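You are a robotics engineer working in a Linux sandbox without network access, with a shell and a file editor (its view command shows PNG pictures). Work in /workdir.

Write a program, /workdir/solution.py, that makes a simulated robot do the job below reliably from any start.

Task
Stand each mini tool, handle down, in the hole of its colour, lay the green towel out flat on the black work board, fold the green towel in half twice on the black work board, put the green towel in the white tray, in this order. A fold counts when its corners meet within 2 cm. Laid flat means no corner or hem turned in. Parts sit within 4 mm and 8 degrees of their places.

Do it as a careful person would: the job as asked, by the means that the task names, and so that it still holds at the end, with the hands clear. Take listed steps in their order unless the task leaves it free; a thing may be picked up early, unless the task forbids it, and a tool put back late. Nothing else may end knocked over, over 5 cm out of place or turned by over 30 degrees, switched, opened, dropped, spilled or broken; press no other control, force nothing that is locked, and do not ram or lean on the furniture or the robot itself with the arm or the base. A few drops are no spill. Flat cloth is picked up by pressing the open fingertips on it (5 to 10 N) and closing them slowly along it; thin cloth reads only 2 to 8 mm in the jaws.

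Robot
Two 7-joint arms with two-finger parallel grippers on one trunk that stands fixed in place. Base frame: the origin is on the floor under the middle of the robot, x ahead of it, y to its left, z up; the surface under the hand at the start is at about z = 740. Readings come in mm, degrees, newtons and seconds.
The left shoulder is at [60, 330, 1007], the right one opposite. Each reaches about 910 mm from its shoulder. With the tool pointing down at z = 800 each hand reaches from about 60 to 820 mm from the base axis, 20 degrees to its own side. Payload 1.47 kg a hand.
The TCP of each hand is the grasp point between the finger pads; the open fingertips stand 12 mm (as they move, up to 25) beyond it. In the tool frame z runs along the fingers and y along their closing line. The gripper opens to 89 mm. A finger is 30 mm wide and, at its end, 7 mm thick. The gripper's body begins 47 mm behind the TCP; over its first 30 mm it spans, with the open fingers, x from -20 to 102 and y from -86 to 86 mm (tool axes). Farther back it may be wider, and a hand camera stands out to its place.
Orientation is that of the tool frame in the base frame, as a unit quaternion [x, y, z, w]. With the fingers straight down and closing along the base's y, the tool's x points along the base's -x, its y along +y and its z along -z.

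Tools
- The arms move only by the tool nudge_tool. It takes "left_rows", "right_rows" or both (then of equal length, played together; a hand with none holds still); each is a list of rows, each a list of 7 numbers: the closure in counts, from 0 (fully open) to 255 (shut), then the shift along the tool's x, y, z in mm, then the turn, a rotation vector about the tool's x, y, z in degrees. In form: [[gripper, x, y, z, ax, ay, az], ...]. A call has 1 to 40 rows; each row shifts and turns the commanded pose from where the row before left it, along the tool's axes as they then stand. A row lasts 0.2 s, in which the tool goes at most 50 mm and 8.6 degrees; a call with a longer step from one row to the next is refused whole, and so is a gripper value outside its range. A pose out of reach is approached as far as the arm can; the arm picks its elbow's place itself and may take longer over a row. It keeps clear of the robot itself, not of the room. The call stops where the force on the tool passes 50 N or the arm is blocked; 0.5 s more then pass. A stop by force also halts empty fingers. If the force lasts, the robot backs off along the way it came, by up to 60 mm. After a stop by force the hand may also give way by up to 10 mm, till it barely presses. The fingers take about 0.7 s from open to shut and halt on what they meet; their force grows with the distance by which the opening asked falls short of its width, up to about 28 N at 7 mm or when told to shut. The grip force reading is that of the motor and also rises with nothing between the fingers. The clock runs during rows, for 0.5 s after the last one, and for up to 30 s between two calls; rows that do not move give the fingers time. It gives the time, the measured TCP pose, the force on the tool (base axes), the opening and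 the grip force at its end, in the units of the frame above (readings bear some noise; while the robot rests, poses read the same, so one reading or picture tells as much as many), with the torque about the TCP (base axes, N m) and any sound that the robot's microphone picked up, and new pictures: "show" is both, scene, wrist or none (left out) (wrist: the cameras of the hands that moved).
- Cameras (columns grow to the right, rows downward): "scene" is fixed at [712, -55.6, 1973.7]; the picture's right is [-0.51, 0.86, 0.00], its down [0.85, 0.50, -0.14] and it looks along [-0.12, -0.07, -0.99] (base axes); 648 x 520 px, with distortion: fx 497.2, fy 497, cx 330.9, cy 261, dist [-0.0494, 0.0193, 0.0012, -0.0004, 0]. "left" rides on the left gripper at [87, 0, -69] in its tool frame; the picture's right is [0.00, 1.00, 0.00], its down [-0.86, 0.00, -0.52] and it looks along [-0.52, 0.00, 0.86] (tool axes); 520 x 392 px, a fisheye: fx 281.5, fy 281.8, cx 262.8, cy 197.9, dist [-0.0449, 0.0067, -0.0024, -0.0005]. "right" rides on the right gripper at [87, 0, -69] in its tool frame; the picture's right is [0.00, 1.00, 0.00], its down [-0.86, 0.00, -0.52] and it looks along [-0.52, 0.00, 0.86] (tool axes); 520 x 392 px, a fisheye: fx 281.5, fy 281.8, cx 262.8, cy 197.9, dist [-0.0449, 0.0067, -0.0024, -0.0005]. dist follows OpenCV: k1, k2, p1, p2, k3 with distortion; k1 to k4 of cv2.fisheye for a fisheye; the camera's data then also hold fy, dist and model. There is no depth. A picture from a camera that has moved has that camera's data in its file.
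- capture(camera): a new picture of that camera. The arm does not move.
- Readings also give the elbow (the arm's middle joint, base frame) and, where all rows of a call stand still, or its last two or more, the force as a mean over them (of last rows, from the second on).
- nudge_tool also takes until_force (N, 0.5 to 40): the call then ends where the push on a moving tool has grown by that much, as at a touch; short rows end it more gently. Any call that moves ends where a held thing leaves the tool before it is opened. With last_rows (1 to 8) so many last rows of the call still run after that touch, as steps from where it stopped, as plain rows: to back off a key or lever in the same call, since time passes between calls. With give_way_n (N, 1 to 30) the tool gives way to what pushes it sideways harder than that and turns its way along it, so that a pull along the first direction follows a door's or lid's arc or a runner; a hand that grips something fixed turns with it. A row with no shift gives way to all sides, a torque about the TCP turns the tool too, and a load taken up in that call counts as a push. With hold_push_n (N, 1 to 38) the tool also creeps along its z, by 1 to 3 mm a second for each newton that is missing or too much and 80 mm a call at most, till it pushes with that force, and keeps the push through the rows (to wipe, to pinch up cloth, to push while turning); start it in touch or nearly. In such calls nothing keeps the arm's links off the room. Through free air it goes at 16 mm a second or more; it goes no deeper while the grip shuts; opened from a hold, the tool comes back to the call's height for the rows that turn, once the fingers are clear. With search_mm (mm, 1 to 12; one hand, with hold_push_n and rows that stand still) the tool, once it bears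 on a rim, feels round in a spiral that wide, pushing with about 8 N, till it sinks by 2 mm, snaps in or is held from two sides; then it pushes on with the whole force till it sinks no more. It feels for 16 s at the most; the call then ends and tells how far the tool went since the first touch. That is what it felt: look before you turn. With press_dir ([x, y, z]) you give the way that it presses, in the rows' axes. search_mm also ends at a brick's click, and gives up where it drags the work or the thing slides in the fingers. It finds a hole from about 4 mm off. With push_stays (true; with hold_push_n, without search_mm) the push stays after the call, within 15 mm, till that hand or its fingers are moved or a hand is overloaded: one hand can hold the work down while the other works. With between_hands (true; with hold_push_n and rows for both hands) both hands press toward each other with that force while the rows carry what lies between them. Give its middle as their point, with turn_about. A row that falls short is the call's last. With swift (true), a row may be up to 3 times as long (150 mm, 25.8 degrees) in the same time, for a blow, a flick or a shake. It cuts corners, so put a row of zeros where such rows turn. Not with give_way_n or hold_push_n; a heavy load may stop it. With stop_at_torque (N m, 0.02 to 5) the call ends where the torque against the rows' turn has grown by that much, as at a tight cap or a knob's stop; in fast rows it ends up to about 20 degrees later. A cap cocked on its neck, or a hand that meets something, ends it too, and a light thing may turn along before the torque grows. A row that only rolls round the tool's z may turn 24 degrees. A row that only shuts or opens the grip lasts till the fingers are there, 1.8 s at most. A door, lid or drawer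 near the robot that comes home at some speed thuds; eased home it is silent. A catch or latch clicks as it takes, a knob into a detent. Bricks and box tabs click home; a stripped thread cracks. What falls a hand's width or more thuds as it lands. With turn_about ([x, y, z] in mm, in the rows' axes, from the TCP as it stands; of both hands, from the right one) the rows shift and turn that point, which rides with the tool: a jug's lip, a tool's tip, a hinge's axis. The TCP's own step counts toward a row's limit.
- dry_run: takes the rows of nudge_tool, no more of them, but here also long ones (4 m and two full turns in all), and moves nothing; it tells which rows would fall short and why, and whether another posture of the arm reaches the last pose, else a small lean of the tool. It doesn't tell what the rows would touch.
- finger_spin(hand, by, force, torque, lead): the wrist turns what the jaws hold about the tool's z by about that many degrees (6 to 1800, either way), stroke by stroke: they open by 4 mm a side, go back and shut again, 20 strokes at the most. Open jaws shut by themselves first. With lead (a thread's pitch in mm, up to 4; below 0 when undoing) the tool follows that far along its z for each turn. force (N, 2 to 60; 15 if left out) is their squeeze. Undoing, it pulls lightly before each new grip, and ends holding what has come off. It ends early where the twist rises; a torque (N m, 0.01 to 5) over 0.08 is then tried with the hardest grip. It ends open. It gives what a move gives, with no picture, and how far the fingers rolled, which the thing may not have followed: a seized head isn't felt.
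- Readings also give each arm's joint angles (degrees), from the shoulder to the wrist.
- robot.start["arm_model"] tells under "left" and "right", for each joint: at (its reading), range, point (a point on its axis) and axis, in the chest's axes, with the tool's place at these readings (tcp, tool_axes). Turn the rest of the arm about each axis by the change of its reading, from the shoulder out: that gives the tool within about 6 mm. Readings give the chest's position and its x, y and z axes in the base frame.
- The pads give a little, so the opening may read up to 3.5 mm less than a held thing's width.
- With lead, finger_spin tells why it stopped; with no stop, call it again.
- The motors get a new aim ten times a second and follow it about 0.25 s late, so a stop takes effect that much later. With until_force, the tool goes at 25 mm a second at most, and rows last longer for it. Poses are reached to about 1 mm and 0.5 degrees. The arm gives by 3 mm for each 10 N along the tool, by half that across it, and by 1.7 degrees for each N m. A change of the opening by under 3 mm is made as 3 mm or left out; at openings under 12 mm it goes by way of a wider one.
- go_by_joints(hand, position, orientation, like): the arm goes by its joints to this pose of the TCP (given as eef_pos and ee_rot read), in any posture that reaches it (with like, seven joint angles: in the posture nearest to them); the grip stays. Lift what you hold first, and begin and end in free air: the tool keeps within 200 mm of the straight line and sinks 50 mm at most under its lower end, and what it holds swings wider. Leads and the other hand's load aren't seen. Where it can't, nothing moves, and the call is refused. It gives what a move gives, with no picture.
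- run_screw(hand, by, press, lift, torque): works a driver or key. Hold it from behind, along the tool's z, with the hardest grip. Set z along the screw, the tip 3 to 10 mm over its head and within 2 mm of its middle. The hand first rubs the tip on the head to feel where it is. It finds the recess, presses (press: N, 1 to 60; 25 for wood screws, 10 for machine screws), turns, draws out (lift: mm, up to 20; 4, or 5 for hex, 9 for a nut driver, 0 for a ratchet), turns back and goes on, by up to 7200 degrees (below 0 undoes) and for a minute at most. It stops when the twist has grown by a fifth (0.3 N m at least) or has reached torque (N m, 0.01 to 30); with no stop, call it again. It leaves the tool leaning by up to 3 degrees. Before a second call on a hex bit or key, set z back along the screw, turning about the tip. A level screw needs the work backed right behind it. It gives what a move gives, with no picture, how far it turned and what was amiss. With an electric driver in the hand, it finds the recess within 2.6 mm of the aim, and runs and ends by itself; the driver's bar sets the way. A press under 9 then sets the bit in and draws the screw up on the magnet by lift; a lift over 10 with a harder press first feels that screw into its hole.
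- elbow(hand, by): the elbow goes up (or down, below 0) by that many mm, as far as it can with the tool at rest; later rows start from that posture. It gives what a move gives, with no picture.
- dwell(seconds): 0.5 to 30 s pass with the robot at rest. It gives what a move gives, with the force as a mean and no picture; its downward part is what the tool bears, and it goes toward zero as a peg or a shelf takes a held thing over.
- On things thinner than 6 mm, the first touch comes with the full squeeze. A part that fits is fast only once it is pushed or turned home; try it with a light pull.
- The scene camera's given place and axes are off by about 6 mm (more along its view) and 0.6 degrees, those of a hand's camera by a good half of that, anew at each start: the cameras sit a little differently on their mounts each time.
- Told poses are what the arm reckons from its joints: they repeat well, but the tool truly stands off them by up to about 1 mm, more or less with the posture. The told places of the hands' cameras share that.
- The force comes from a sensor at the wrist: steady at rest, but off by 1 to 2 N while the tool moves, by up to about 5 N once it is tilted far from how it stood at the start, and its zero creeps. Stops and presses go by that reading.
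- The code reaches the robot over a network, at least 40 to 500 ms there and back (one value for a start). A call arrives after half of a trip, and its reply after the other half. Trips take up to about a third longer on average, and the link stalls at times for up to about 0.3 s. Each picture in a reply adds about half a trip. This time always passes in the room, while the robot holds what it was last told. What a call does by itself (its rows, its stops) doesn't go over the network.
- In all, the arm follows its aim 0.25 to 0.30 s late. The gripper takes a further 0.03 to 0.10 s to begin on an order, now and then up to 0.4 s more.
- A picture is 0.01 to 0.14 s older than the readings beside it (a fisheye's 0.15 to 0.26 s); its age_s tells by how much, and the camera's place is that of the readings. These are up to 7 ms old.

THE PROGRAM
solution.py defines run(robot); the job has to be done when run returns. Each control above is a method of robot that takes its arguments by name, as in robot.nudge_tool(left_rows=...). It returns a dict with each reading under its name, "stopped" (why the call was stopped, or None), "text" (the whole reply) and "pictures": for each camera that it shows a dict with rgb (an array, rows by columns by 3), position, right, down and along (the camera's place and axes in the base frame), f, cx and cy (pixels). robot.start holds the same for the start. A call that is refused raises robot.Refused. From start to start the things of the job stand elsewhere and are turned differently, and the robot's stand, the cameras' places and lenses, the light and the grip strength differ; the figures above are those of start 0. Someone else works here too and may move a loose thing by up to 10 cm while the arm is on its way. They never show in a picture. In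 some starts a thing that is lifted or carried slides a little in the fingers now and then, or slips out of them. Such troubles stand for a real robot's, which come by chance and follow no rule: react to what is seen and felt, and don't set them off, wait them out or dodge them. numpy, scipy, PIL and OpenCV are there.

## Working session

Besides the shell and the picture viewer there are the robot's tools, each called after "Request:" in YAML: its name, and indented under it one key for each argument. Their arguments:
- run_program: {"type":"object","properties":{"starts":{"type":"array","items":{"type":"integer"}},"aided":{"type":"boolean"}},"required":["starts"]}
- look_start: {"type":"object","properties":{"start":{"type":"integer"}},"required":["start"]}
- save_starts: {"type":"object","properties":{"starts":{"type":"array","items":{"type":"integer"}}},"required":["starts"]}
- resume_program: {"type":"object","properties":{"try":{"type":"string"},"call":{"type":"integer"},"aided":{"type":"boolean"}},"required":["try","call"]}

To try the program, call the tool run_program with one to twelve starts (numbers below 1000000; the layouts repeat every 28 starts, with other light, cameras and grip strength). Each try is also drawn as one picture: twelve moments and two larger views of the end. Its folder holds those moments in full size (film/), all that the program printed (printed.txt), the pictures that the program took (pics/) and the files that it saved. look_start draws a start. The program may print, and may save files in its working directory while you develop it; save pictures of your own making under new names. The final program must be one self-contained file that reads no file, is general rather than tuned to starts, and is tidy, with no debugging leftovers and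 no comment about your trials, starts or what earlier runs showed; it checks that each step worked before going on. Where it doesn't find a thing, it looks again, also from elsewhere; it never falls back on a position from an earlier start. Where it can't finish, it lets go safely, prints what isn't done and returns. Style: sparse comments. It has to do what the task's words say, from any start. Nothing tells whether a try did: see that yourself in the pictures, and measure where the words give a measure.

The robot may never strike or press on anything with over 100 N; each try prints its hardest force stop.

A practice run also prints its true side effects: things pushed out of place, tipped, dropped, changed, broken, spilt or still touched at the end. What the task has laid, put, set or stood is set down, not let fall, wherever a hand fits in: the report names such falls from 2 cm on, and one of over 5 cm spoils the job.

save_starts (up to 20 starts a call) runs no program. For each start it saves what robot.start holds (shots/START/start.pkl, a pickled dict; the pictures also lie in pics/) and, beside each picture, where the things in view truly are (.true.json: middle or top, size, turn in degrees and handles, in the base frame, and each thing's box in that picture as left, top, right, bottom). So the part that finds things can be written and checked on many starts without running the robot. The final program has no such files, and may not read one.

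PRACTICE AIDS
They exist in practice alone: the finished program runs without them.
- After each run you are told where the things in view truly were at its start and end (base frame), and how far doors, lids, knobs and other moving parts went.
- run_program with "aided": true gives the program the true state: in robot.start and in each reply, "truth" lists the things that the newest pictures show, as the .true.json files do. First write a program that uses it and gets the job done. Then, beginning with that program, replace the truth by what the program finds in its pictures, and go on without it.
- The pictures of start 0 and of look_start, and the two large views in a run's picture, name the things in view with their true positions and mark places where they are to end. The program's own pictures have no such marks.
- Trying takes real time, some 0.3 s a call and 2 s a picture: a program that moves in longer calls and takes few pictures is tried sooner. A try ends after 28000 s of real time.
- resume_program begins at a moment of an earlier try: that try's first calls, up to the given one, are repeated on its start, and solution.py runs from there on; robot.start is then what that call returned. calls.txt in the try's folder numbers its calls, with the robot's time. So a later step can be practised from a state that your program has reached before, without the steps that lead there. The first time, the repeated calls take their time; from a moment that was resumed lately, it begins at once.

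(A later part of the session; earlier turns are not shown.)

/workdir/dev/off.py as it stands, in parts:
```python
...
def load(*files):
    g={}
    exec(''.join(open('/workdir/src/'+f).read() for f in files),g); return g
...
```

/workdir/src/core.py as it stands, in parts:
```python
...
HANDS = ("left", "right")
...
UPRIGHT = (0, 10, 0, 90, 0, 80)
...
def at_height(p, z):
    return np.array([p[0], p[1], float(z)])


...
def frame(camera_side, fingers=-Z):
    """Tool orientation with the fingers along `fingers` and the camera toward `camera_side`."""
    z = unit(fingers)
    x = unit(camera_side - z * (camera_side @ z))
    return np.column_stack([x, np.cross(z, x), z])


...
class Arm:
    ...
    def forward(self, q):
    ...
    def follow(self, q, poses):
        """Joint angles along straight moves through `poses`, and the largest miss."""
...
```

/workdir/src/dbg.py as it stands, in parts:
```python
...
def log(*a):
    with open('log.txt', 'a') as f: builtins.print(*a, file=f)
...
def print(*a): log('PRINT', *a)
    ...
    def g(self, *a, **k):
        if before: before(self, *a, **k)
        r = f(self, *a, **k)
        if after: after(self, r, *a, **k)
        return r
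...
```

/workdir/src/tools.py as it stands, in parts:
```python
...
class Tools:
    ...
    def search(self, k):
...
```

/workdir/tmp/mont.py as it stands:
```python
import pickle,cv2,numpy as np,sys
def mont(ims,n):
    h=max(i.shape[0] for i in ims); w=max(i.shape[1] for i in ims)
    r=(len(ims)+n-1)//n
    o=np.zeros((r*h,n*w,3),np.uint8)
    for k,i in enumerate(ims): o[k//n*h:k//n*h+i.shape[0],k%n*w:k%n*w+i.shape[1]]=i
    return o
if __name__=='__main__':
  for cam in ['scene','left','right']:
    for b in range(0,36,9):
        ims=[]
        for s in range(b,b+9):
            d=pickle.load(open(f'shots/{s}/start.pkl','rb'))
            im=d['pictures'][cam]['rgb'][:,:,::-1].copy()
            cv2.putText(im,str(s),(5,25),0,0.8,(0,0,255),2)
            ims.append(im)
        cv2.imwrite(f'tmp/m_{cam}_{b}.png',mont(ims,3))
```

```bash
cd /workdir/src; cat see_towel.py; cat dbg.py; cat dbg_towel.py; cat rep.sh
```

```text
TOWEL = np.array([423.0, 300.0])
BOARD_HEIGHT = 9
TRAY_HALF, TRAY_RIM, TRAY_FLOOR = np.array([140.0, 110.0]), BOARD + 30, BOARD + 4


def green(rgb):
    """Over 1 on green cloth, passing 1 at its edge."""
    r, g, b = np.moveaxis(cv2.GaussianBlur(rgb.astype(np.float32), (0, 0), 0.8), -1, 0)
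    over_red, over_blue = (g - r) / (g + r + 10), (g - b) / (g + b + 10)
    hue = (over_red + 0.6 * over_blue > 0.085) & (over_red > -0.005) & (over_blue > 0.05)
    chroma = np.where(hue, g - 0.62 * r - 0.38 * b, 0)
    return chroma / (0.45 * cv2.dilate(chroma, np.ones((5, 5), np.uint8)) + 1)


class Outline:
    """A towel's edge. `u` runs away from the robot; corners: near left, near right, far right, far left."""

    def __init__(self, points, area, whole):
        self.points, self.area, self.whole = points, area, whole
        angle = cv2.minAreaRect(points[:, :2].astype(np.float32))[2]
        u = turn(Z, (angle + 45) % 90 - 45) @ X
        v = np.cross(Z, u)
        c = self.corners = np.array([points[np.argmax(points @ d)] for d in (v - u, -u - v, u - v, u + v)])
        self.u = unit(c[2] + c[3] - c[0] - c[1] + np.cross(c[0] + c[3] - c[1] - c[2], Z))
        self.v = np.cross(Z, self.u)
        self.centre = c.mean(0)
        self.lengths = np.array([(c[3] - c[0]) @ self.u, (c[2] - c[1]) @ self.u])
        self.widths = np.array([(c[0] - c[1]) @ self.v, (c[3] - c[2]) @ self.v])

    def edge(self, start, direction, half=13):
        """Where the line from `start` leaves the cloth."""
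        offsets = self.points - start
        along = offsets[(abs(offsets @ np.cross(Z, direction)) < half) & (offsets @ direction > 0)] @ direction
        if not len(along):
            raise Trouble("the towel's edge is not in sight")
        return start + direction * np.median(along)

    def mismatch(self, cam):
        """The share of the edge in view that a later picture doesn't show in its place."""
        edge = self.points[::5, None]
        outward = (edge - self.centre) / np.linalg.norm(edge - self.centre, axis=-1, keepdims=True)
        pairs = edge + outward * np.array([-14, 14])[:, None]
        cloth = cam.sample(pairs, green(cam.rgb)) > 1
        in_view = cam.sees(pairs).all(1) & (np.linalg.norm(edge[:, 0, :2] - cam.pos[:2], axis=1) < 260)
        return round(float(((cloth != [True, False]).any(1) & in_view).sum() / max(in_view.sum(), 20)), 2)


def find_towel(cam, around, half=420, z=BOARD + 2, board_edge=None):
    grid = Grid(at_height(around, z), half, half, 1)
    if board_edge:
        grid.points[..., 2] -= BOARD_HEIGHT * np.clip((board_edge - 15 - grid.points[..., 0]) / 15, 0, 1)
    seen = cam.sees(grid.points)
    mask = ((cam.sample(grid.points, green(cam.rgb)) > 1) & seen).astype(np.uint8)
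    count, labels, stats, _ = cv2.connectedComponentsWithStats(cv2.morphologyEx(mask, cv2.MORPH_OPEN, np.ones((9, 9))))
    if count < 2 or stats[1:, 4].max() < 4000:
        return None
    mask &= cv2.dilate((labels == 1 + stats[1:, 4].argmax()).astype(np.uint8), np.ones((13, 13)))
    cells = max(cv2.findContours(mask, cv2.RETR_EXTERNAL, cv2.CHAIN_APPROX_NONE)[0], key=cv2.contourArea)
    free = cv2.erode(seen.astype(np.uint8), np.ones((5, 5)), borderValue=0)[cells[:, 0, 1], cells[:, 0, 0]]
    return Outline(grid.point(cells[:, 0]), cv2.contourArea(cells), free.mean() > 0.99)


def find_board_edge(cam, y):
    """The x at which the light table gives way to the dark board, or None."""
    grid = Grid([480, y, BOARD], 130, 400, 2)
    light = np.log(cam.sample(grid.points).astype(np.float32).min(-1) + 10)
    bare = cam.sees(grid.points) & (cam.sample(grid.points, green(cam.rgb)) < 0.3)
    profile = (np.clip(light[:-3] - light[3:], 0, 0.7) * bare[:-3] * bare[3:]).sum(1)
    if profile.max() < 15:
        return None
    rows = np.arange(len(profile))
    near = abs(rows - profile.argmax()) < 4
    return float(grid.point([0, np.average(rows[near], weights=profile[near] ** 2) + 1.5])[0])


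def find_tray(cam, around, half=330):
    """The tray's middle and the direction of its long side, or None."""
    best = (0, None, None)
    for angle in range(-42, 43, 3):
        grid = Grid(at_height(around, TRAY_RIM), half, half, 2, turn(Z, angle) @ X)
        light = np.log(cam.sample(grid.points).astype(np.float32).min(-1) + 10)
        seen = cam.sees(grid.points)
        a, b = (TRAY_HALF / grid.step).astype(int)
        sides = []
        for axis, offset, length in ((0, a, b), (1, b, a)):
            rise = np.clip(np.roll(light, -2, axis) - np.roll(light, 2, axis), -0.6, 0.6)
            rise = cv2.blur(rise * seen, (2 * length - 15, 1) if axis == 0 else (1, 2 * length - 15))
            sides += [np.roll(rise, offset, axis), -np.roll(rise, -offset, axis)]
        _, score, _, cell = cv2.minMaxLoc(cv2.GaussianBlur(np.mean(sides, axis=0), (0, 0), 1))
        if score > best[0]:
            best = (score, grid.point(cell), grid.u)
    return best[1:] if best[0] > 0.27 else None


import os, pickle, time, builtins
np.set_printoptions(precision=1, suppress=True, linewidth=170)
TRUTH = {}
START = int(os.getcwd().split('start')[-1].split('_')[0]) if 'start' in os.getcwd() else -1
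def log(*a):
    with open('log.txt', 'a') as f: builtins.print(*a, file=f)
_note = Robot.note
def _note2(self, reply):
    for t in reply.get("truth") or []:
        if "centre" in t:
            old = TRUTH.get(t["name"]); TRUTH[t["name"]] = t
            if old and any(w in t["name"] for w in ('mini', 'block', 'tray')) and "left_eef_pos" in reply:
                d = np.array(t["centre"]) - old["centre"]
                if norm(d) > 4 and abs(d[2]) < 10 and t["centre"][2] < 775: log('   MOVED', t["name"], d, 't', reply['t'], 'hand', np.array(reply["left_eef_pos"]) - t["centre"])
    if reply.get("stopped") and 'changed by as' not in reply["stopped"]: log("   stopped:", reply["stopped"][:90])
    for l in reply.get("text", "").split("\n"):
        if any(w in l for w in ("out of reach", "sound", "heard", "clear of", "thud")): log("   TEXT t", reply.get("t"), l[:170])
    return _note(self, reply)
Robot.note = _note2
def tc():
    return np.array(TRUTH["green towel"]["own_corners"], float) if "green towel" in TRUTH else np.zeros((4, 3))
def ptc(bot, tag):
    log(tag, "t", bot.state["t"], "true", tc().astype(int).tolist())
def sh(bot, tag, hands=HANDS):
    log(tag, " | ".join("%s p%s F%s w%.1f g%.0f" % (h[0], bot.pose(h)[0], bot.force(h), bot.width(h), bot.state[h + "_grasp_force"]) for h in hands))
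def dump(name, obj):
    pickle.dump(obj, open(name + ".pkl", "wb"))

def print(*a): log('PRINT', *a)
def wrap(cls, name, after=None, before=None):
    f = getattr(cls, name)
    def g(self, *a, **k):
        if before: before(self, *a, **k)
        r = f(self, *a, **k)
        if after: after(self, r, *a, **k)
        return r
    setattr(cls, name, g)
T0 = time.time()

_go = Robot.go
def _go2(s, goals, **k):
    why = _go(s, goals, **k)
    if why == 'fell short': log('SHORT', {h: (g[-1][0], s.pose(h)[0], s.joints(h)) for h, g in goals.items()}, s.state['text'][:400])
    return why
Robot.go = _go2

def gaps():
    t = tc(); f = lambda a, b: (t[a] - t[b])[:2].astype(int).tolist()
    return 'fold1 %s %s fold2 MAX %d rel %s' % (f(3, 0), f(2, 1), max(norm(a - b) for a in t for b in t), (t - t[3])[:3].astype(int).tolist())
def _mark(s, tag):
    if tag == 'up': sh(s.bot, '  raised')
    if tag == 'shut': sh(s.bot, '  closed')
    if tag == 'touch':
        t = tc(); log('  OFF', ['%.1f' % ((s.bot.pose(h)[0] - t[i].mean(0)) @ unit(flat(t[i[1]] - t[i[0]]))) for h, i in (('left', [0, 3]), ('right', [1, 2]))], 'My', ['%.2f' % s.bot.state[h + '_moment'][1] for h in HANDS])
    ptc(s.bot, '  ' + tag)
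Towel.mark = _mark
def _lk(s, r, *a, **k):
    t = tc(); log('  look t', s.bot.state['t'], 'centre', r.centre[:2], 'yaw %.1f' % heading(r.u), r.lengths, r.widths, 'area %.3f' % (r.area / TOWEL.prod()), 'true', t[:, :2].astype(int).tolist(), 'err', (r.centre - t.mean(0))[:2])
wrap(Towel, 'look', _lk)
wrap(Towel, 'find_tray', lambda s, r: log('  tray', s.tray[0][:2], '%.0f' % heading(s.tray[1]), 'true', TRUTH.get('white tray', {}).get('centre'), 'edge', s.board_edge))
wrap(Towel, 'slide', None, lambda s, c, u: log(' SLIDE', (c - s.seen.centre)[:2], 'turn %.0f' % -heading(s.seen.u), 'to', c[:2]))
wrap(Towel, 'first_fold', lambda s, r: log('GAP1', gaps().split('fold2')[0], s.seen.lengths.round(), s.seen.widths.round()))
wrap(Towel, 'second_fold', lambda s, r: log('GAP2', gaps().split('fold2')[1], s.seen.lengths.round(), s.seen.widths.round()))
wrap(Towel, 'into_tray', lambda s, r: log('GAP3', gaps().split('fold2')[1], s.seen.lengths.round(), s.seen.widths.round(), 't', int(s.bot.state['t']), 'real', int(time.time() - T0)))
wrap(Tools, 'lift_block', lambda s, r: sh(s.bot, 'LIFTED', ['left']))
wrap(Tools, 'lower_block', lambda s, r: log('LOWERED', TRUTH.get('tool block', {}).get('centre'), TRUTH.get('tool block', {}).get('yaw')))
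#!/bin/bash
cd /workdir; date; for d in runs/$1_start*; do echo "== ${d#runs/}"; grep -hE "${2:-^\{|GAP|stopped|Error|Trouble|raised l|Refused|PRINT|SHORT|IRON|ready}" $d/log.txt | sed -E "s/ t [0-9.]+ true \[\[.*//; s/p\[[^]]*\] F\[[^]]*\] //g; s/'//g; s/ g[0-9]+//g; s/ +/ /g; s/ real [0-9]+//; s/ My.*//; s/l w[3-9][0-9].[0-9] \| //" | tr '\n' ';' ; echo; done
```

```bash
cd /workdir/src; cat tools.py; cat dbg_tools.py; cat mkx.py; cat b.sh
```

```text
GRIP_AT = 62  # from the handle's end
TOOL_OPENING = 30


def park(bot, h):
    side = 1 if h == "left" else -1
    p, R = bot.pose(h)
    if p[2] < 940:
        bot.go({h: [(at_height(p, 950), R)]})
    bot.fly(h, (np.array([400.0, 380 * side, 1020]), frame(-Y * side)), width=FULL_OPEN)


class Tools:
    """Stands the tools in the block with the left hand."""

    def __init__(self, bot):
        self.bot, self.block, self.colours = bot, None, None
        self.lying, self.homes, self.standing, self.regripped = {}, {}, set(), set()

    def view(self, target, height, side=-Y, hand="left"):
        return self.bot.fly(hand, self.bot.viewpoint(hand, target, height, side), width=FULL_OPEN)

    def survey(self):
        """Finds the block and its colours, and sets both hand cameras right by its rings."""
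        bot = self.bot
        bot.mount_error.update(dict.fromkeys(HANDS, np.zeros(6)))
        for x, y in ((600, 100), (600, 280), (600, -100), (480, 100), (720, 100)):
            block = find_block(self.view(np.array([x, y, BOARD]), 380), [x, y], 330)
            if block:
                break
        else:
            raise Trouble("the tool block is not in sight")
        views, centre = [], block.centre
        cam = self.view(centre + Y * 45, 270)
        block = find_block(cam, centre, 260)
        if not block:
            raise Trouble("the holes are not in sight")
        self.colours = np.array([ring_colour(cam, hole) for hole in block.holes])
        overview = cam

        def add(hand, cam):
            seen = find_block(cam, block.centre, 260, self.colours)
            if seen and norm(seen.centre - block.centre) > 18:
                raise Trouble("the block has been moved")
            if seen:
                views.append((hand, cam, seen))

        add("left", cam)
        add("left", self.view(block.centre, 230, X))
        add("left", bot.fly("left", (block.centre + [-30, 150, 130], frame(Z, [0.2, -1, -0.25]))))
        park(bot, "left")
        for side in (Y, X):
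            add("right", self.view(block.centre - Y * 40, 260, side, "right"))
        park(bot, "right")
        bot.mount_error.update(calibrate(views)[0])
        self.block = calibrate(views)[1]
        overview = overview.corrected(bot.mount_error["left"])
        self.lying = {k: self.locate(overview, k, self.block.centre + Y * 100, 280) for k in range(8)}

    def locate(self, cam, k, around, half):
        for slack in (0.04, 0.07):
            found = find_handle(cam, self.colours, k, around, half, slack)
            if found and self.block.clearance(found[0]) > 10:
                return found
        return None

    def track_block(self, cam):
        """Follows the block if it has been moved; False if the picture doesn't show it."""
        seen = find_block(cam, self.block.centre, 260, self.colours)
        if seen and max(norm(ring - self.block.holes[k]) for k, (ring, _) in seen.rings.items()) > 3:
            self.block = seen
        return seen is not None

    def lift_block(self):
        bot = self.bot
        for _ in range(3):
            block = self.block
            p, R = at_height(block.centre, BOARD + 31), frame(-block.R[:, 0] * np.sign(block.R[0, 0]))
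            bot.fly("left", (at_height(p - X * 60, CRUISE), R), width=FULL_OPEN, look=False)
            bot.move({"left": [(p + Z * 110, R)]}, look=True)
            if self.track_block(bot.pictures["left"]) and norm(self.block.centre - block.centre) < 4:
                break
        bot.move({"left": [(p + Z * 30, R)]}, step=30)
        bot.shift({"left": -Z * 30}, 6, until_force=8)
        if bot.pose("left")[0][2] < p[2] + 5:
            bot.shift({"left": 0 * Z}, 4, width=60, rest=2)
        if abs(bot.width("left") - 2 * BLOCK_HALF[1]) > 5:
            self.lower_block()
            raise Trouble("the block can't be gripped")
        bot.shift({"left": Z * 10}, 4)

    def lower_block(self):
        bot = self.bot
        bot.shift({"left": Z * (BOARD + 28 - bot.pose("left")[0][2])}, 10, until_force=9)
        bot.shift({"left": Z}, 3, width=FULL_OPEN, rest=2)
        bot.shift({"left": Z * 60}, 4)
        park(bot, "left")

    def search(self, k):
        for dx, dy, side in ((0, 110, -Y), (-120, 200, -Y), (0, -90, -Y), (130, 150, X), (-180, 0, X), (0, 0, Y)):
            target = at_height(self.block.centre + [dx, dy, 0], BOARD)
            cam = self.view(target, 340, side)
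            self.track_block(cam)
            found = self.locate(cam, k, target, 340)
            if found:
                return found
        raise Trouble("a tool is not in sight")

    def grasp_pose(self, middle, axis):
        """Fingertips down beside the handle, leaning about it as little as the reach allows."""
        spot = middle + axis * (GRIP_AT - HANDLE_LENGTH / 2)
        outward = np.sign(np.cross(axis, -Z) @ (spot - self.bot.arms["left"].shoulder))
        for lean in range(0, 26, 2):
            R = turn(axis, lean * outward) @ frame(axis, axis * -0.05 - Z)
            lowest = (TOOL_OPENING / 2 + 5) * math.sin(math.radians(lean)) + 0.8
            p = spot - R[:, 2] * (finger_reach(TOOL_OPENING) + (HANDLE_RADIUS - lowest) / R[2, 2])
            if self.bot.posture("left", (p + Z * 80, R)) is not None:
                return p, R
        raise Trouble("a tool is out of reach")

    def hover(self, pose):
        """Brings the hand over a lying tool, clear of those that stand, and looks."""
        bot, (p, R) = self.bot, pose
        goal = (p + Z * 80 - flat(R[:, 0]) * 22, R)
        trace, miss = bot.arms["left"].follow(bot.joints("left"), [goal])
        beside = [self.side() @ (point - self.block.centre) > 62 for point in
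                  (goal[0], goal[0] + R @ CAMERA, bot.pose("left")[0])]
        if miss > 1 or abs(trace[-1] - bot.posture("left", goal)).max() > 50 or not all(beside):
            here, S = bot.pose("left")
            if here[2] < 940:
                bot.go({"left": [(at_height(here, 950), S)]})
            high = at_height(goal[0], CRUISE)
            while bot.posture("left", (high, R)) is None and high[0] > 300:
                high = high - X * 25
            bot.fly("left", (high, R))
            bot.move({"left": [(at_height(goal[0], 900), R)]})
        bot.move({"left": [goal]}, width={"left": TOOL_OPENING}, look=True)
        return bot.pictures["left"]

    def side(self):
        """Across the block, toward the left arm's side."""
        across = self.block.R[:, 1]
        return across * np.sign(across @ (self.bot.arms["left"].shoulder - self.block.centre + Y * 600))

    def pick(self, k):
        """Grips tool `k`; returns its handle's end and its axis in the hand's frame."""
        bot = self.bot
        for _ in range(4):
            expected = self.lying[k] or self.search(k)
            cam = self.hover(self.grasp_pose(*expected))
            self.lying[k] = found = self.locate(cam, k, expected[0], 150)
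            if found and norm(found[0] - expected[0]) < 15 and abs(found[1] @ expected[1]) > 0.96:
                break
        else:
            raise Trouble("a tool can't be made out")
        middle, axis = found[0], found[1] * np.sign(found[1] @ expected[1])
        p, R = self.grasp_pose(middle, axis)
        bot.move({"left": [(p + Z * 50, R), (p + Z * 28, R)]}, step=30)
        steps = (5, 5, 5, 4, 3, 2, *[1.2] * 16, -0.7)
        rows = [bot.row(TOOL_OPENING, R.T @ -Z * step) for step in steps] + [bot.row(14), bot.row(0), bot.row(0)]
        bot.play({"left": rows}, "wrist", until_force=2.5, last_rows=4)
        bot.asked["left"] = 0
        q, S = bot.pose("left")
        middle = middle + Z * (q[2] - p[2]) * (q[2] < p[2] - 5)
        askew = k not in self.regripped and not handle_in_place(bot.pictures["left"], middle, axis)
        if askew:
            self.regripped.add(k)
        if askew or not 12 < bot.width("left") < 17 or q[2] > p[2] + 6:
            self.let_go()
            raise Trouble("the grasp missed")
        self.homes.setdefault(k, (q, S))
        self.lying[k] = None
        grip = Z * (middle[2] - q[2]) / S[2, 2]
        along = unit(S.T @ axis * [1, 0, 1])
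        return grip - along * ((q + S @ grip - middle) @ axis + HANDLE_LENGTH / 2), along

    def let_go(self):
        self.bot.shift({"left": Z}, 2, width=TOOL_OPENING, rest=2)
        self.bot.shift({"left": Z * 70}, 3)

    def upright(self, k, end, along, height, back=0):
        """The pose that holds the tool upright, its end `height` over its hole."""
        toward = turn(Z, 10) @ -self.side()
        R = frame(Z, toward) @ np.array([along, Y, np.cross(along, Y)])
        return self.block.holes[k] + Z * height + self.side() * back - R @ end, R

    @staticmethod
    def way_up(pose, sight):
        p, R = pose
        return [(p + Z * 25, R), (at_height(p, sight[0][2]), blend(pose, sight, 2)[0][1]), sight]

    def insert(self, k, end, along):
        """Lowers the held tool to the bottom of its hole; False if it isn't there."""
        bot = self.bot

        def depth():
            p, R = bot.pose("left")
            return BLOCK_TOP - (p + R @ end)[2]

        def push(force):
            way = HOLE_DEPTH + 10 - depth()
            return bot.shift({"left": -Z * way}, math.ceil(way / 2.5), until_force=force)["stopped"]

        bot.move({"left": [self.upright(k, end, along, 35, 10), self.upright(k, end, along, 14)]}, step=30)
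        for force in (4, 8):
            touched = push(force)
            self.mark('push %.1f' % depth())
            if depth() > HOLE_DEPTH - 12:
                return bool(touched)
        bot.play({"left": [bot.row(0)] * 3}, hold_push_n=6, search_mm=8,
                 press_dir=[float(c) for c in bot.pose("left")[1].T @ -Z])
        self.mark('search %.1f' % depth())
        return depth() > HOLE_DEPTH / 2

    def stand(self, k):
        bot = self.bot
        end, along = self.pick(k)
        sight = self.upright(k, end, along, 40, 110)
        try:
            p, R = bot.pose("left")
            if R[:, 0] @ self.side() > -0.7 or self.side() @ (p - self.block.centre) < 90:
                bot.move({"left": [(p + Z * 25, R), (at_height(p, 950), R)]}, step=35)
                bot.fly("left", (at_height(sight[0], CRUISE), frame(-self.side())), look=False)
            bot.move({"left": self.way_up(bot.pose("left"), sight)}, step=35, look=True)
            for _ in range(3):
                self.track_block(bot.pictures["left"])
                if self.insert(k, end, along):
                    break
                bot.move({"left": [self.upright(k, end, along, 40), self.upright(k, end, along, 40, 110)]}, step=30, look=True)
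            else:
                raise Trouble("a tool didn't go into its hole")
        except Trouble:
            self.put_back(k, sight)
            raise
        bot.shift({"left": Z}, 2, width=26, rest=2)
        q, S = bot.pose("left")
        away = -flat(S[:, 2])
        bot.move({"left": [(q + away * 45 + Z * 3, S), (q + away * 105 + Z * 45, S)]}, step=28, look=True)
        self.track_block(bot.pictures["left"])
        if not self.stands(bot.pictures["left"], k):
            raise Trouble("a tool isn't in its hole")
        self.standing.add(k)

    def put_back(self, k, sight):
        """Lays a tool that is still held down where it was first taken up."""
        bot = self.bot
        p, R = bot.pose("left")
        if bot.width("left") > 10:
            bot.go({"left": [(at_height(p, sight[0][2]), R), *self.way_up(self.homes[k], sight)[::-1]]}, step=30)
            bot.shift({"left": -Z * 27}, 14, until_force=3)
        self.let_go()

    def stands(self, cam, k):
        points = self.block.holes[k] + Z * np.arange(12.0, 44, 2)[:, None, None] + np.arange(-2.0, 3)[:, None] * cam.R[:, 0]
        colour = np.median(cam.sample(points).reshape(-1, 3), axis=0)
        gaps = [float(tint_gap(colour, c, 0.7)) for c in self.colours]
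        return gaps[k] < min(0.08, min(gaps) + 0.02)

    def mark(self, tag):
        pass

    def run(self):
        """Fills the row of holes that is farther from the hand first; a tool that fails waits for the rest of its row."""
        for row in (-1, 1):
            tools = [k for k in range(8) if row * self.side() @ self.block.R @ HOLES[k] > 0]
            for _ in range(3):
                for k in sorted(set(tools) - self.standing, key=lambda k: -self.block.holes[k][0]):
                    try:
                        attempt(lambda: self.stand(k), 2)
                    except Trouble as trouble:
                        print("Left for later:", trouble)
        park(self.bot, "left")
        if len(self.standing) < 8:
            raise Trouble("not all tools stand in their holes")


def attempt(step, times, recover=None):
    for left in reversed(range(times)):
        try:
            return step()
        except Trouble as trouble:
            if not left:
                raise
            print("Trying again:", trouble)
            if recover:
                recover()

NAMES = ['mini ' + n for n in 'dibber spade tamper trowel pick rake lifter brush'.split()]
def tt(k):
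    t = TRUTH.get(NAMES[k]); return (np.array(t['centre']), t['tilt'], t['yaw']) if t else None
wrap(Tools, 'survey', lambda s, r: log('survey t', s.bot.state['t'], s.block.centre, '%.2f' % heading(s.block.R[:, 0]), 'true', TRUTH.get('tool block', {}).get('centre'), TRUTH.get('tool block', {}).get('yaw'), 'err', s.bot.mount_error['left'], s.bot.mount_error['right'], 'missing', [k for k in range(8) if not s.lying[k]]))
def _pk(s, r, k): s.held = r; log(' pick', k, 'end', r[0], 'w', s.bot.width('left'), 'q', s.bot.joints('left').round(), 'true', tt(k))
wrap(Tools, 'pick', _pk)
def _tb(s, r, cam):
    b = find_block(cam, s.block.centre, 260, s.colours); msg = ''
    if TRUTH and getattr(s, 'held', None) and s.bot.width('left') < 20:
        p, R = s.bot.pose('left'); t = min((TRUTH[n] for n in NAMES if n in TRUTH), key=lambda t: norm(t['centre'] - p))
        msg = 'inhand err %s tilt %s' % (np.array(t['centre']) - (p + R @ (s.held[0] + s.held[1] * t['size'][2] / 2)), t['tilt'])
    log('   track', None if b is None else ((b.centre - s.block.centre)[:2], len(b.rings)), msg)
wrap(Tools, 'track_block', _tb)
wrap(Tools, 'stand', lambda s, r, k: log('   stood', k, 't', s.bot.state['t'], tt(k), 'real', int(time.time() - T0)))

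Tools.mark = lambda s, tag: log('   ' + tag, s.bot.force('left'))
_hip = handle_in_place
def handle_in_place(cam, middle, axis):
    r = _hip(cam, middle, axis)
    c = [np.median(cam.sample(Grid(middle + axis * o + Z * 4, 2, 3, 1, axis).points).reshape(-1, 3), axis=0) for o in (-30, 0, 32)]
    log('   inplace', r, ['%.3f %.2f' % (tint_gap(e, c[1], 0.6), e.max() / c[1].max()) for e in c[::2]]); return r
import sys,json
V={int(k):v for k,v in json.load(open(sys.argv[1])).items()}
S=json.load(open('/workdir/src/S.json'))
for k in V: V[k]['s']=S[str(k%28)]
src=''.join(open('/workdir/src/'+f).read() for f in sys.argv[2:])
src+=f'''
VARIANTS={V}
_run=run
def run(robot):
    try: _run(robot)
    except Exception:
        import traceback; log(traceback.format_exc()[-700:]); print('CRASH')
'''
open('/workdir/solution.py','w').write(src); compile(src,'s','exec'); print('built',list(V))
#!/bin/bash
# b.sh xfile start 'json'
cd /workdir/src; echo "{\"$2\": $3}" > v.json; python3 mkx.py v.json core.py dbg.py see_tools.py tools.py see_towel.py towel.py dbg_towel.py xt.py $1 >/dev/null
```

```bash
cd /workdir; sh src/rep.sh 041; sh src/rep.sh 040 | head -30; ls dev; cat dev/f4.py; cat dev/sheet.py; ls runs/041_start226 runs/041_start226/pics | head -70
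```

```text
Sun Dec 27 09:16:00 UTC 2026
== 041_start217
{in3: 25, s: 0}; raised l w2.4 | r w2.4;GAP1 fold1 [6, -1] [-8, -2] [209. 203.] [301. 300.]; raised l w2.4 | r w2.8;GAP2 MAX 25 rel [[3, 5, 1], [23, -6, 0], [-1, -1, 6]] [164. 123.] [217. 196.]; ready MAX 24 rel [[-5, 2, 4], [3, 23, 4], [0, -1, 10]]; raised r w1.6;GAP3 MAX 146 rel [[-82, 13, -20], [-77, 18, -33], [-109, -94, -29]] [176. 233.] [148. 113.] t 271;
== 041_start218
{sg: -1, s: 0}; raised l w2.4 | r w2.4;GAP1 fold1 [5, -6] [4, -6] [212. 212.] [301. 304.]; raised l w2.8 | r w12.9;GAP2 MAX 233 rel [[120, -200, 7], [101, -204, 4], [107, -201, 0]] [138. 148.] [206. 206.]; ready MAX 231 rel [[-159, -168, 0], [-170, -142, -2], [-165, -148, -5]]; raised r w3.8;GAP3 MAX 230 rel [[-122, -141, 2], [-191, -127, 9], [-191, -128, 7]] [195. 183.] [115. 179.] t 318;
== 041_start219
{iron: [[press, 8, 0.1]], s: 0}; raised l w2.3 | r w2.3;IRON before fold1 [2, -8] [5, -8] ;GAP1 fold1 [3, -8] [6, -8] [205. 204.] [305. 298.]; raised l w2.3 | r w2.7;GAP2 MAX 15 rel [[12, 5, 1], [13, 8, 3], [3, 5, 5]] [158. 148.] [216. 194.]; ready MAX 14 rel [[-4, 12, 1], [-7, 13, 2], [-5, 2, 5]]; raised r w4.4;GAP3 MAX 21 rel [[-1, 13, 0], [-15, 15, 1], [-10, 5, 10]] [199. 203.] [121. 147.] t 278;
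== 041_start221
{iron: [[press, 8, 0.1]], sg: -1, in3: 25, s: 50}; raised l w2.4 | r w2.4;IRON before fold1 [5, -7] [5, -6] ;GAP1 fold1 [5, -6] [5, -6] [210. 210.] [304. 299.]; raised l w2.4 | r w2.9;GAP2 MAX 28 rel [[15, -5, -9], [-12, -14, -6], [-6, -12, -9]] [134. 161.] [216. 200.]; ready MAX 30 rel [[-2, -15, -8], [-18, 11, -9], [-14, 6, -12]]; stopped: stopped in row 7 (right hand): the force on the tool passed its limit at 57 N (the reading; raised r w3.5;GAP3 MAX 164 rel [[-2, -18, -9], [-2, 9, -9], [158, 18, -7]] [214. 204.] [101. 135.] t 306;
== 041_start225
{iron: [[press, 8, 0.1]], in3: 25, s: 0}; raised l w2.4 | r w2.4;IRON before fold1 [7, -5] [4, -5] ;GAP1 fold1 [7, -5] [4, -5] [209. 213.] [299. 303.]; raised l w3.1 | r w2.8;GAP2 MAX 21 rel [[7, 7, 1], [-4, 11, 3], [-14, 8, 5]] [156. 146.] [211. 204.]; ready MAX 22 rel [[-7, 7, 1], [-10, -4, 4], [-7, -15, 6]]; raised r w2.8;GAP3 MAX 245 rel [[17, -6, 15], [-215, -34, -35], [-221, -45, -32]] [128. 200.] [186. 138.] t 273;
== 041_start226
{iron: [[press, 14, 12]], s: 0}; raised l w2.3 | r w2.7;IRON before fold1 [6, -5] [6, -4] ;GAP1 fold1 [6, -4] [3, -3] [209. 211.] [301. 299.]; raised l w2.7 | r w2.7;GAP2 MAX 14 rel [[5, 6, 1], [-1, 6, 3], [-9, 4, 5]] [153. 146.] [214. 207.]; ready MAX 15 rel [[-7, 4, 1], [-7, -2, 4], [-4, -10, 6]]; raised r w4.6;GAP3 MAX 14 rel [[-5, 3, 1], [0, 1, 3], [2, -8, 8]] [211. 208.] [146. 145.] t 259;
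== 041_start228
{iron: [[press, 14, 12]], sg: -1, s: 0}; raised l w2.4 | r w2.4;IRON before fold1 [6, -5] [4, -5] ;GAP1 fold1 [5, -5] [3, -5] [210. 211.] [303. 302.]; raised l w2.4 | r w3.1;GAP2 MAX 40 rel [[39, -11, -6], [4, -20, -8], [9, -18, -11]] [134. 157.] [216. 203.]; ready MAX 47 rel [[-2, -47, -7], [-19, -6, -8], [-16, -11, -11]]; raised r w3.5;GAP3 MAX 49 rel [[19, -46, 1], [-14, -12, -11], [-11, -16, -13]] [214. 194.] [160. 136.] t 285;
== 041_start230
{iron: [[press, 14, 12]], in3: 25, s: 0}; raised l w2.3 | r w2.3;IRON before fold1 [7, -4] [4, -3] ;GAP1 fold1 [7, -3] [3, -3] [209. 213.] [299. 299.]; raised l w2.3 | r w2.7;GAP2 MAX 17 rel [[6, 8, 1], [2, 9, 3], [-11, 10, 5]] [153. 146.] [215. 207.]; ready MAX 18 rel [[-8, 5, 1], [-9, 1, 2], [-9, -13, 5]]; raised r w3.1;GAP3 MAX 174 rel [[-167, 28, -16], [-167, 27, -14], [-173, 19, -12]] [179. 225.] [ 53. 155.] t 287;
== 041_start234
{iron: [[press, 28, 15]], s: 0}; raised l w2.5 | r w2.5;IRON before fold1 [8, -3] [5, -3] ;GAP1 fold1 [8, -4] [4, -4] [212. 212.] [302. 302.]; raised l w2.5 | r w2.8;GAP2 MAX 15 rel [[5, 11, 1], [4, 7, 3], [-6, 1, 5]] [153. 135.] [211. 208.]; ready MAX 16 rel [[-11, 5, 0], [-7, 3, 3], [-2, -8, 6]]; raised r w4.5;GAP3 MAX 13 rel [[-5, 5, 1], [2, 7, 3], [3, -5, 6]] [210. 209.] [148. 144.] t 302;
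== 041_start237
{iron: [[press, 28, 15]], sg: -1, s: 0}; raised l w2.3 | r w2.3;IRON before fold1 [9, -2] [4, -2] ;GAP1 fold1 [9, -3] [5, -3] [212. 213.] [300. 301.]; raised l w2.3 | r w2.7;GAP2 MAX 19 rel [[12, -11, -4], [4, -19, -4], [7, -16, -8]] [142. 122.] [218. 207.]; ready MAX 19 rel [[-7, -14, -5], [-17, -7, -6], [-12, -9, -9]]; raised r w2.3;GAP3 MAX 242 rel [[125, 207, -10], [110, 183, 3], [87, 105, -5]] [154. 181.] [247. 167.] t 270;
== 041_start239
{iron: [[brush, 35, 35]], s: -50}; raised l w2.3 | r w2.9;IRON before fold1 [9, -4] [7, -4] ;GAP1 fold1 [8, -2] [3, -2] [211. 210.] [301. 302.]; raised l w2.9 | r w2.9;GAP2 MAX 17 rel [[4, 8, 1], [-2, 11, 3], [-13, 10, 6]] [152. 135.] [217. 207.]; ready MAX 19 rel [[-9, 4, 0], [-11, -3, 2], [-10, -15, 5]]; raised r w3.9;GAP3 MAX 58 rel [[-42, 40, 0], [-43, 34, 1], [-38, 24, 4]] [199. 209.] [145. 151.] t 250;
== 041_start241
{iron: [[brush, 35, 35]], sg: -1, s: 0}; raised l w2.5 | r w2.5;IRON before fold1 [6, -6] [6, -6] ;GAP1 fold1 [3, -7] [3, -7] [210. 208.] [306. 299.]; raise Trouble("the towel doesnt stay at the boards edge");<run_path>.Trouble: the towel doesnt stay at the boards edge;PRINT CRASH;
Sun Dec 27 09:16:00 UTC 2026
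== 040_start202
 raise Refused(got["refused"]);Refused: the controller broke the call off; the robot may have moved;PRINT CRASH;
base.py
cl.py
depth.py
e1.py
e2.py
e3.py
e4.py
e5.py
e6.py
e7.py
f2.py
f3.py
f4.py
fake.py
hov.py
hov2.py
hov3.py
ik_scoop.py
kin.py
mk.sh
model.py
off.py
sheet.py
t1.py
t2.py
t3.py
tab2.py
tv1.py
tv2.py
v1.py
zoom.py
# f4.py RUN hand idx scale starts...
import sys,glob,cv2,os
sys.path.insert(0,'/workdir/tmp')
from mont import mont
run,hand=sys.argv[1:3]; idx=[int(i) for i in sys.argv[3].split(',')]; sc=float(sys.argv[4]); ims=[]
for s in sys.argv[5:]:
    fs=sorted(glob.glob('/workdir/runs/%s_start%s/pics/*_%s.png'%(run,s,hand)))
    for f in [fs[i] for i in idx]:
        im=cv2.imread(f)[20:330,30:490]; im=cv2.resize(im,None,fx=sc,fy=sc,interpolation=cv2.INTER_AREA)
        im=(255*(im/255.)**.8).astype('uint8')
        cv2.putText(im,s+' '+os.path.basename(f)[:-4],(5,20),0,.5,(0,0,255),2); ims.append(im)
cv2.imwrite('/workdir/tmp/s.png',mont(ims,len(idx)))
import sys,glob,cv2,os
sys.path.insert(0,'/workdir/tmp')
from mont import mont
run=glob.glob('/workdir/runs/'+sys.argv[1]+'*')[0]
pats=sys.argv[2].split(',') if len(sys.argv)>2 else ['*']
fs=[]
for p in pats:
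    if '-' in p:
        a,b=p.split('-'); fs+=[f for f in sorted(glob.glob(run+'/pics/*.png')) if int(a)<=int(os.path.basename(f).split('_')[0])<=int(b)]
    else: fs+=sorted(glob.glob(run+'/pics/'+p+'*.png'))
ims=[]
sc=float(sys.argv[4]) if len(sys.argv)>4 else 1
for f in fs:
    im=cv2.imread(f)
    if 'scene' in f: im=cv2.resize(im,(489,392),interpolation=cv2.INTER_AREA)
    im=cv2.resize(im,None,fx=sc,fy=sc,interpolation=cv2.INTER_AREA if sc<1 else cv2.INTER_CUBIC)
    cv2.putText(im,os.path.basename(f)[:-4],(5,20),0,.6,(0,0,255),2); ims.append(im)
cv2.imwrite('/workdir/tmp/s.png',mont(ims,int(sys.argv[3]) if len(sys.argv)>3 else 3))
runs/041_start226:
calls.txt
film
film.png
log.txt
pics
printed.txt
solution.py

runs/041_start226/pics:
000_left.json
000_left.png
000_right.json
000_right.png
000_scene.json
000_scene.png
003_left.json
003_left.png
004_left.json
004_left.png
005_left.json
005_left.png
007_left.json
007_left.png
009_left.json
009_left.png
012_right.json
012_right.png
013_right.json
013_right.png
017_right.json
017_right.png
019_right.json
019_right.png
021_right.json
021_right.png
022_right.json
022_right.png
024_right.json
024_right.png
028_left.json
028_left.png
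028_right.json
028_right.png
036_right.json
036_right.png
040_left.json
040_left.png
040_right.json
040_right.png
054_left.json
054_left.png
054_right.json
054_right.png
062_right.json
062_right.png
070_right.json
070_right.png
077_right.json
077_right.png
081_left.json
081_left.png
081_right.json
081_right.png
088_left.json
088_left.png
088_right.json
088_right.png
089_left.json
089_left.png
```

```bash
cd /workdir; cat dev/ik_scoop.py | head -40; echo ------; cat dev/tab2.py | head -30; echo -----; cat dev/off.py; echo ----; cat src/x17.py src/xt.py; python3 -c "
import json;d=json.load(open('shots/0/pics/000_scene.true.json'))
for t in (d if isinstance(d,list) else d.get('things',d)):
    if 'mini' not in str(t.get('name')): print(t)
" 2>&1 | cut -c1-400
```

```text
from off import *
g=load('core.py'); globals().update({k:v for k,v in g.items() if not k.startswith('__')})
st=pickle.load(open('/workdir/shots/1/start.pkl','rb'))
arms={h:Arm(st,h) for h in HANDS}
print(arms['left'].limits.T)
rng=np.random.default_rng(0)
def sols(h,p,R,n=40):
    A=arms[h]; out=[]
    for _ in range(n):
        q=rng.uniform(np.maximum(A.limits[:,0],-180),np.minimum(A.limits[:,1],180))
        q,e=A.solve(q,p,R,60)
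        if e<1: out.append(q)
    return out
for h,ys in (('left',(10,-90,-190,-290)),('right',(10,-140,-290))):
  for y in ys:
    for side in (1,-1):
        e=math.radians(33); z=np.array([math.cos(e),0,-math.sin(e)])
        R=frame(side*Y,z); p=np.array([455,y,775.])
        A=arms[h]
        res=[]
        for q7 in (-150,-60,60,150):
            tr,m=A.follow([*UPRIGHT,q7],[(p,R)])
            if m<1: res.append(tr[-1])
        if res:
            q=min(res,key=lambda q:abs(q[6])); pts=A.forward(q)[2]
            print(h,y,'cam',side,q.round(),'elbow',pts[3].round(),'wrist',pts[5].round())
        else: print(h,y,'cam',side,'none',len(sols(h,p,R)))
------
import sys,glob,re,ast,numpy as np
np.set_printoptions(precision=0,suppress=True,linewidth=200)
for d in sorted(sum([glob.glob(f'runs/{a}_*') for a in sys.argv[1:]],[])):
    L=open(d+'/log.txt').read().split('\n')
    C=lambda l: np.array(ast.literal_eval(l.split('true ')[1]),float)
    P=lambda l: [np.array(x.split(),float) for x in re.findall(r'p\[([^\]]*)\]',l)]
    try:
        i=[k for k,l in enumerate(L) if l.startswith('once')][0]
        c0=C(L[i]); pin=P([l for l in L[i:] if 'pinched' in l][0]); up=C([l for l in L[i:] if l.startswith(' up')][0])
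        w=re.findall(r'w(\S+)',[l for l in L[i:] if 'raised' in l][0])
        laid=C([l for l in L[i:] if l.startswith(' laid')][0]); end=C([l for l in L[i:] if l.startswith('twice')][0])
    except Exception as e: continue
    m=lambda c:np.array([(c[0,1]+c[1,1])/2,(c[3,1]+c[2,1])/2])
    g=lambda c:np.array([c[1,1]-c[0,1],c[2,1]-c[3,1]]); gx=lambda c:np.array([c[1,0]-c[0,0],c[2,0]-c[3,0]])
    print(d[5:],'hand-mid',pin[0][1]-m(c0),'right',round(pin[1][1]-m(c0).mean()),'x',round(pin[0][0]-c0[:2,0].mean()),'w',w,'| up 2*(mid-hand)',2*(m(up)-pin[0][1]),'laid',g(laid),'end',g(end),'skew',gx(end))
-----
import sys,json,glob,pickle,time,os
import numpy as np, cv2
np.set_printoptions(precision=1,suppress=True,linewidth=170)
def load(*files):
    g={}
    exec(''.join(open('/workdir/src/'+f).read() for f in files),g); return g
def pic(path):
    path=path.replace('.png','')
    j=json.load(open(path+'.json')); j['rgb']=cv2.imread(path+'.png')[...,::-1].copy(); return j
S=json.load(open('/workdir/src/S.json'))
----

V = {}
def run(robot):
    V.update(VARIANTS[START]); bot = Robot(robot); T = Towel(bot, None); ptc(bot, 'begin')
    for (ox, oy), side, w, push, n in V['tests']:
        t = tc(); c = at_height(t.mean(0) + [-75 + ox, -105 + oy, 0], BOARD + 4)
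        R = frame({'X': X, 'Y': Y}[side]); pose = tip_pose(c, R, w)
        bot.move({'right': [(pose[0] + Z * 70, R)]}, width={'right': w})
        T.touch({'right': pose}, w, push)
        bot.shift({'right': X * 0.1}, n, width=0, rest=3, hold_push_n=push)
        w0 = bot.width('right')
        bot.shift({'right': Z * 18}, 2, rest=3, show='wrist')
        log((ox, oy), side, w, push, n, 'w', w0, bot.width('right'), gaps().split('fold2')[1])
        bot.shift({'right': -Z * 16}, 3)
        bot.shift({'right': X * 0.1}, 8, width=w, rest=2, hold_push_n=3)
        bot.shift({'right': Z * 80}, 3, rest=3, show='wrist'); log('    after', gaps().split('fold2')[1])
def twist(bot, R, at, moves, push):
    p = tip_pose(at, R, FULL_OPEN)
    bot.move({'right': [(p[0] + Z * 70, R)]}, width={'right': FULL_OPEN})
    Towel(bot, None).touch({'right': p}, FULL_OPEN, push)
    rows = []
    for shift, spin in moves:
        n = max(1, math.ceil(norm(shift) / 8), math.ceil(abs(spin) / V['deg']))
        for _ in range(n):
            rows.append(bot.row(FULL_OPEN, R.T @ flat(shift) / n, (0, 0, -spin / n))); R = turn(Z, spin / n) @ R
    for k in range(0, len(rows), 39):
        bot.play({'right': rows[k:k + 39] + [bot.row(FULL_OPEN)]}, hold_push_n=push)
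    bot.shift({'right': Z * 200}, 5, rest=3, show='wrist')
    return R
{'name': 'green towel', 'centre': [662.0, -113.0, 750.0], 'corners': [[427.0, 11.0, 748.0], [468.0, -287.0, 752.0], [887.0, -232.0, 750.0], [846.0, 65.0, 750.0]], 'top_z': 752.0, 'own_corners': [[427.0, 11.0, 748.0], [468.0, -287.0, 752.0], [887.0, -232.0, 750.0], [846.0, 65.0, 750.0]], 'lies_open': 1.0, 'box': [232, 200, 412, 404]}
{'name': 'black work board', 'top': [725.0, -135.0, 749.0], 'size': [890.0, 550.0], 'yaw': -90.0}
{'name': 'tray', 'top': [625.0, -460.0, 753.0], 'size': [214.0, 274.0], 'yaw': -90.0}
{'name': 'tool block', 'centre': [640.0, 93.0, 769.0], 'size': [268.0, 76.0, 40.0], 'yaw': 0.0, 'tilt': 0, 'foot_top_z': [749.0, 789.0], 'box': [359, 279, 442, 394]}
{'name': 'white tray', 'centre': [625.0, -460.0, 764.0], 'size': [220.0, 280.0, 30.0], 'yaw': -90.0, 'tilt': 0, 'foot_top_z': [749.0, 779.0], 'box': [142, 150, 275, 287]}
{'name': 'black work board', 'centre': [725.0, -135.0, 744.0], 'size': [900.0, 560.0, 9.0], 'yaw': -90.0, 'tilt': 0, 'foot_top_z': [740.0, 749.0], 'box': [89, 138, 515, 517]}
```

```bash
cd /workdir; python3 - <<'E'
import glob,re
import numpy as np
R=[]
for f in sorted(glob.glob('runs/0[34]*_start*/log.txt')):
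    s=open(f).read()
    o=re.findall(r"OFF \['(\S+)', '(\S+)'\]",s); g=re.search(r"GAP1 fold1 \[(\S+), (\S+)\] \[(\S+), (\S+)\]",s)
    if o and g: R.append((f[5:-8],float(o[0][0]),float(o[0][1]),*map(int,g.groups())))
for r in sorted(R,key=lambda r:r[1]): print(*r)
E
```

```text
039_start200 -3.4 0.4 -31 -28 5 -28
039_start202 -2.7 -1.5 7 -5 5 -5
039_start209 -2.6 -0.2 6 -6 5 -6
041_start228 -2.5 2.1 5 -5 3 -5
041_start241 -1.7 -1.1 3 -7 3 -7
039_start206 -1.5 -2.9 10 -3 5 -3
039_start208 -1.5 0.1 5 -7 4 -6
041_start217 -1.5 -0.2 6 -1 -8 -2
041_start221 -1.4 -0.8 5 -6 5 -6
039_start216 -1.3 -2.5 7 -5 4 -5
039_start211 -0.9 -1.6 11 -1 5 -1
041_start219 -0.5 -1.9 3 -8 6 -8
038_start177 -0.4 1.3 8 -4 3 -4
038_start180 -0.4 1.6 9 -6 7 -5
039_start198 -0.1 -0.5 5 -6 6 -6
039_start197 0.2 0.7 8 -3 3 -3
039_start214 0.3 -0.8 8 -4 6 -4
038_start173 1.0 0.1 8 -5 5 -4
041_start225 1.0 -1.7 7 -5 4 -5
038_start178 1.1 -1.5 6 -7 9 -6
039_start213 1.1 1.7 10 -2 4 -2
039_start212 1.2 1.4 13 -1 6 -1
041_start218 1.2 2.7 5 -6 4 -6
041_start230 1.2 0.4 7 -3 3 -3
038_start191 1.4 -0.7 8 -5 7 -5
041_start226 1.4 -0.2 6 -4 3 -3
038_start188 1.5 -2.3 7 -4 6 -4
041_start237 1.6 1.9 9 -3 5 -3
041_start239 1.7 0.6 8 -2 3 -2
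038_start185 2.3 1.5 6 -5 4 -5
038_start194 2.3 0.5 15 -10 7 -10
038_start169 3.0 0.3 9 -3 5 -3
041_start234 3.1 0.9 8 -4 4 -4
038_start184 3.3 1.6 10 -2 7 -3
038_start183 4.0 1.3 9 -3 5 -3
038_start171 6.7 0.5 7 -17 28 -16
```

```bash
cd /workdir/dev; cat > ik2.py <<'E'
from off import *
g=load('core.py'); globals().update({k:v for k,v in g.items() if not k.startswith('__')})
st=pickle.load(open('/workdir/shots/1/start.pkl','rb'))
arms={h:Arm(st,h) for h in HANDS}
print(arms['right'].limits.T)
A=arms['right']
for y in (-150,-250,-350):
  for side in (1,-1):
    for e in (60,45,30,15,0):
        er=math.radians(e); z=np.array([math.cos(er),0,-math.sin(er)])
        R=frame(side*Y,z); p=np.array([350,y,742.])-z*20
        res=[]
        for q7 in (-150,-60,60,150):
            tr,m=A.follow([*UPRIGHT,q7],[(at_height(p+X*150,900),frame(side*Y)),(p,R)])
            if m<1: res.append(tr[-1])
        if res:
            q=min(res,key=lambda q:abs(q[6])); pts=A.forward(q)[2]
            print(y,'cam',side,e,q.round(),'elbow',pts[3].round(),'wrist',pts[5].round())
        else: print(y,'cam',side,e,'none')
E
python3 ik2.py
```

```text
[[-170. -111. -170.   44. -170.  -90. -170.]
 [ 170.  113.  170.  176.  170.  173.  170.]]
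-150 cam 1 60 [ -10.    1.   43.  159. -111.   17.   50.] elbow [ 111. -303. 1299.] wrist [ 267. -199. 1002.]
-150 cam 1 45 [ -13.    4.   58.  165. -121.   40.   71.] elbow [ 119. -297. 1297.] wrist [ 212. -174.  982.]
-150 cam 1 30 [  -5.   25.   59.  168. -124.   78.   78.] elbow [ 213. -298. 1260.] wrist [ 156. -166.  940.]
-150 cam 1 15 [  14.   47.   46.  164. -125.  112.   87.] elbow [ 282. -235. 1181.] wrist [ 112. -154.  884.]
-150 cam 1 0 [  27.   65.   36.  155. -123.  136.   97.] elbow [ 299. -175. 1092.] wrist [  83. -141.  817.]
-150 cam -1 60 [-54. -32.  98. 172. -27. -19. 168.] elbow [   9. -170. 1253.] wrist [ 203. -224.  965.]
-150 cam -1 45 [-49. -49. 120. 175.   8. -31. 167.] elbow [ -62. -120. 1180.] wrist [ 149. -224.  919.]
-150 cam -1 30 [-41. -65. 142. 171.  44. -30. 167.] elbow [-131. -119. 1093.] wrist [ 110. -224.  860.]
-150 cam -1 15 [ -6. -93. 153. 160.  78.   3. 165.] elbow [-225. -276.  943.] wrist [  87. -224.  792.]
-150 cam -1 0 none
-250 cam 1 60 [-77. -63.  96. 176. -52. -58.   0.] elbow [  52.  -61. 1135.] wrist [ 217. -326.  973.]
-250 cam 1 45 none
-250 cam 1 30 none
-250 cam 1 15 none
-250 cam 1 0 none
-250 cam -1 60 none
-250 cam -1 45 none
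-250 cam -1 30 none
-250 cam -1 15 none
-250 cam -1 0 none
-350 cam 1 60 [  98.  -77. -102.  176.   49.  -80. -170.] elbow [ 150. -608. 1062.] wrist [ 205. -275.  966.]
-350 cam 1 45 none
-350 cam 1 30 none
-350 cam 1 15 none
-350 cam 1 0 none
-350 cam -1 60 [  97.  -81. -102.  175.   49.  -83.    7.] elbow [ 147. -612. 1043.] wrist [ 208. -275.  968.]
-350 cam -1 45 none
-350 cam -1 30 none
-350 cam -1 15 none
-350 cam -1 0 none
```

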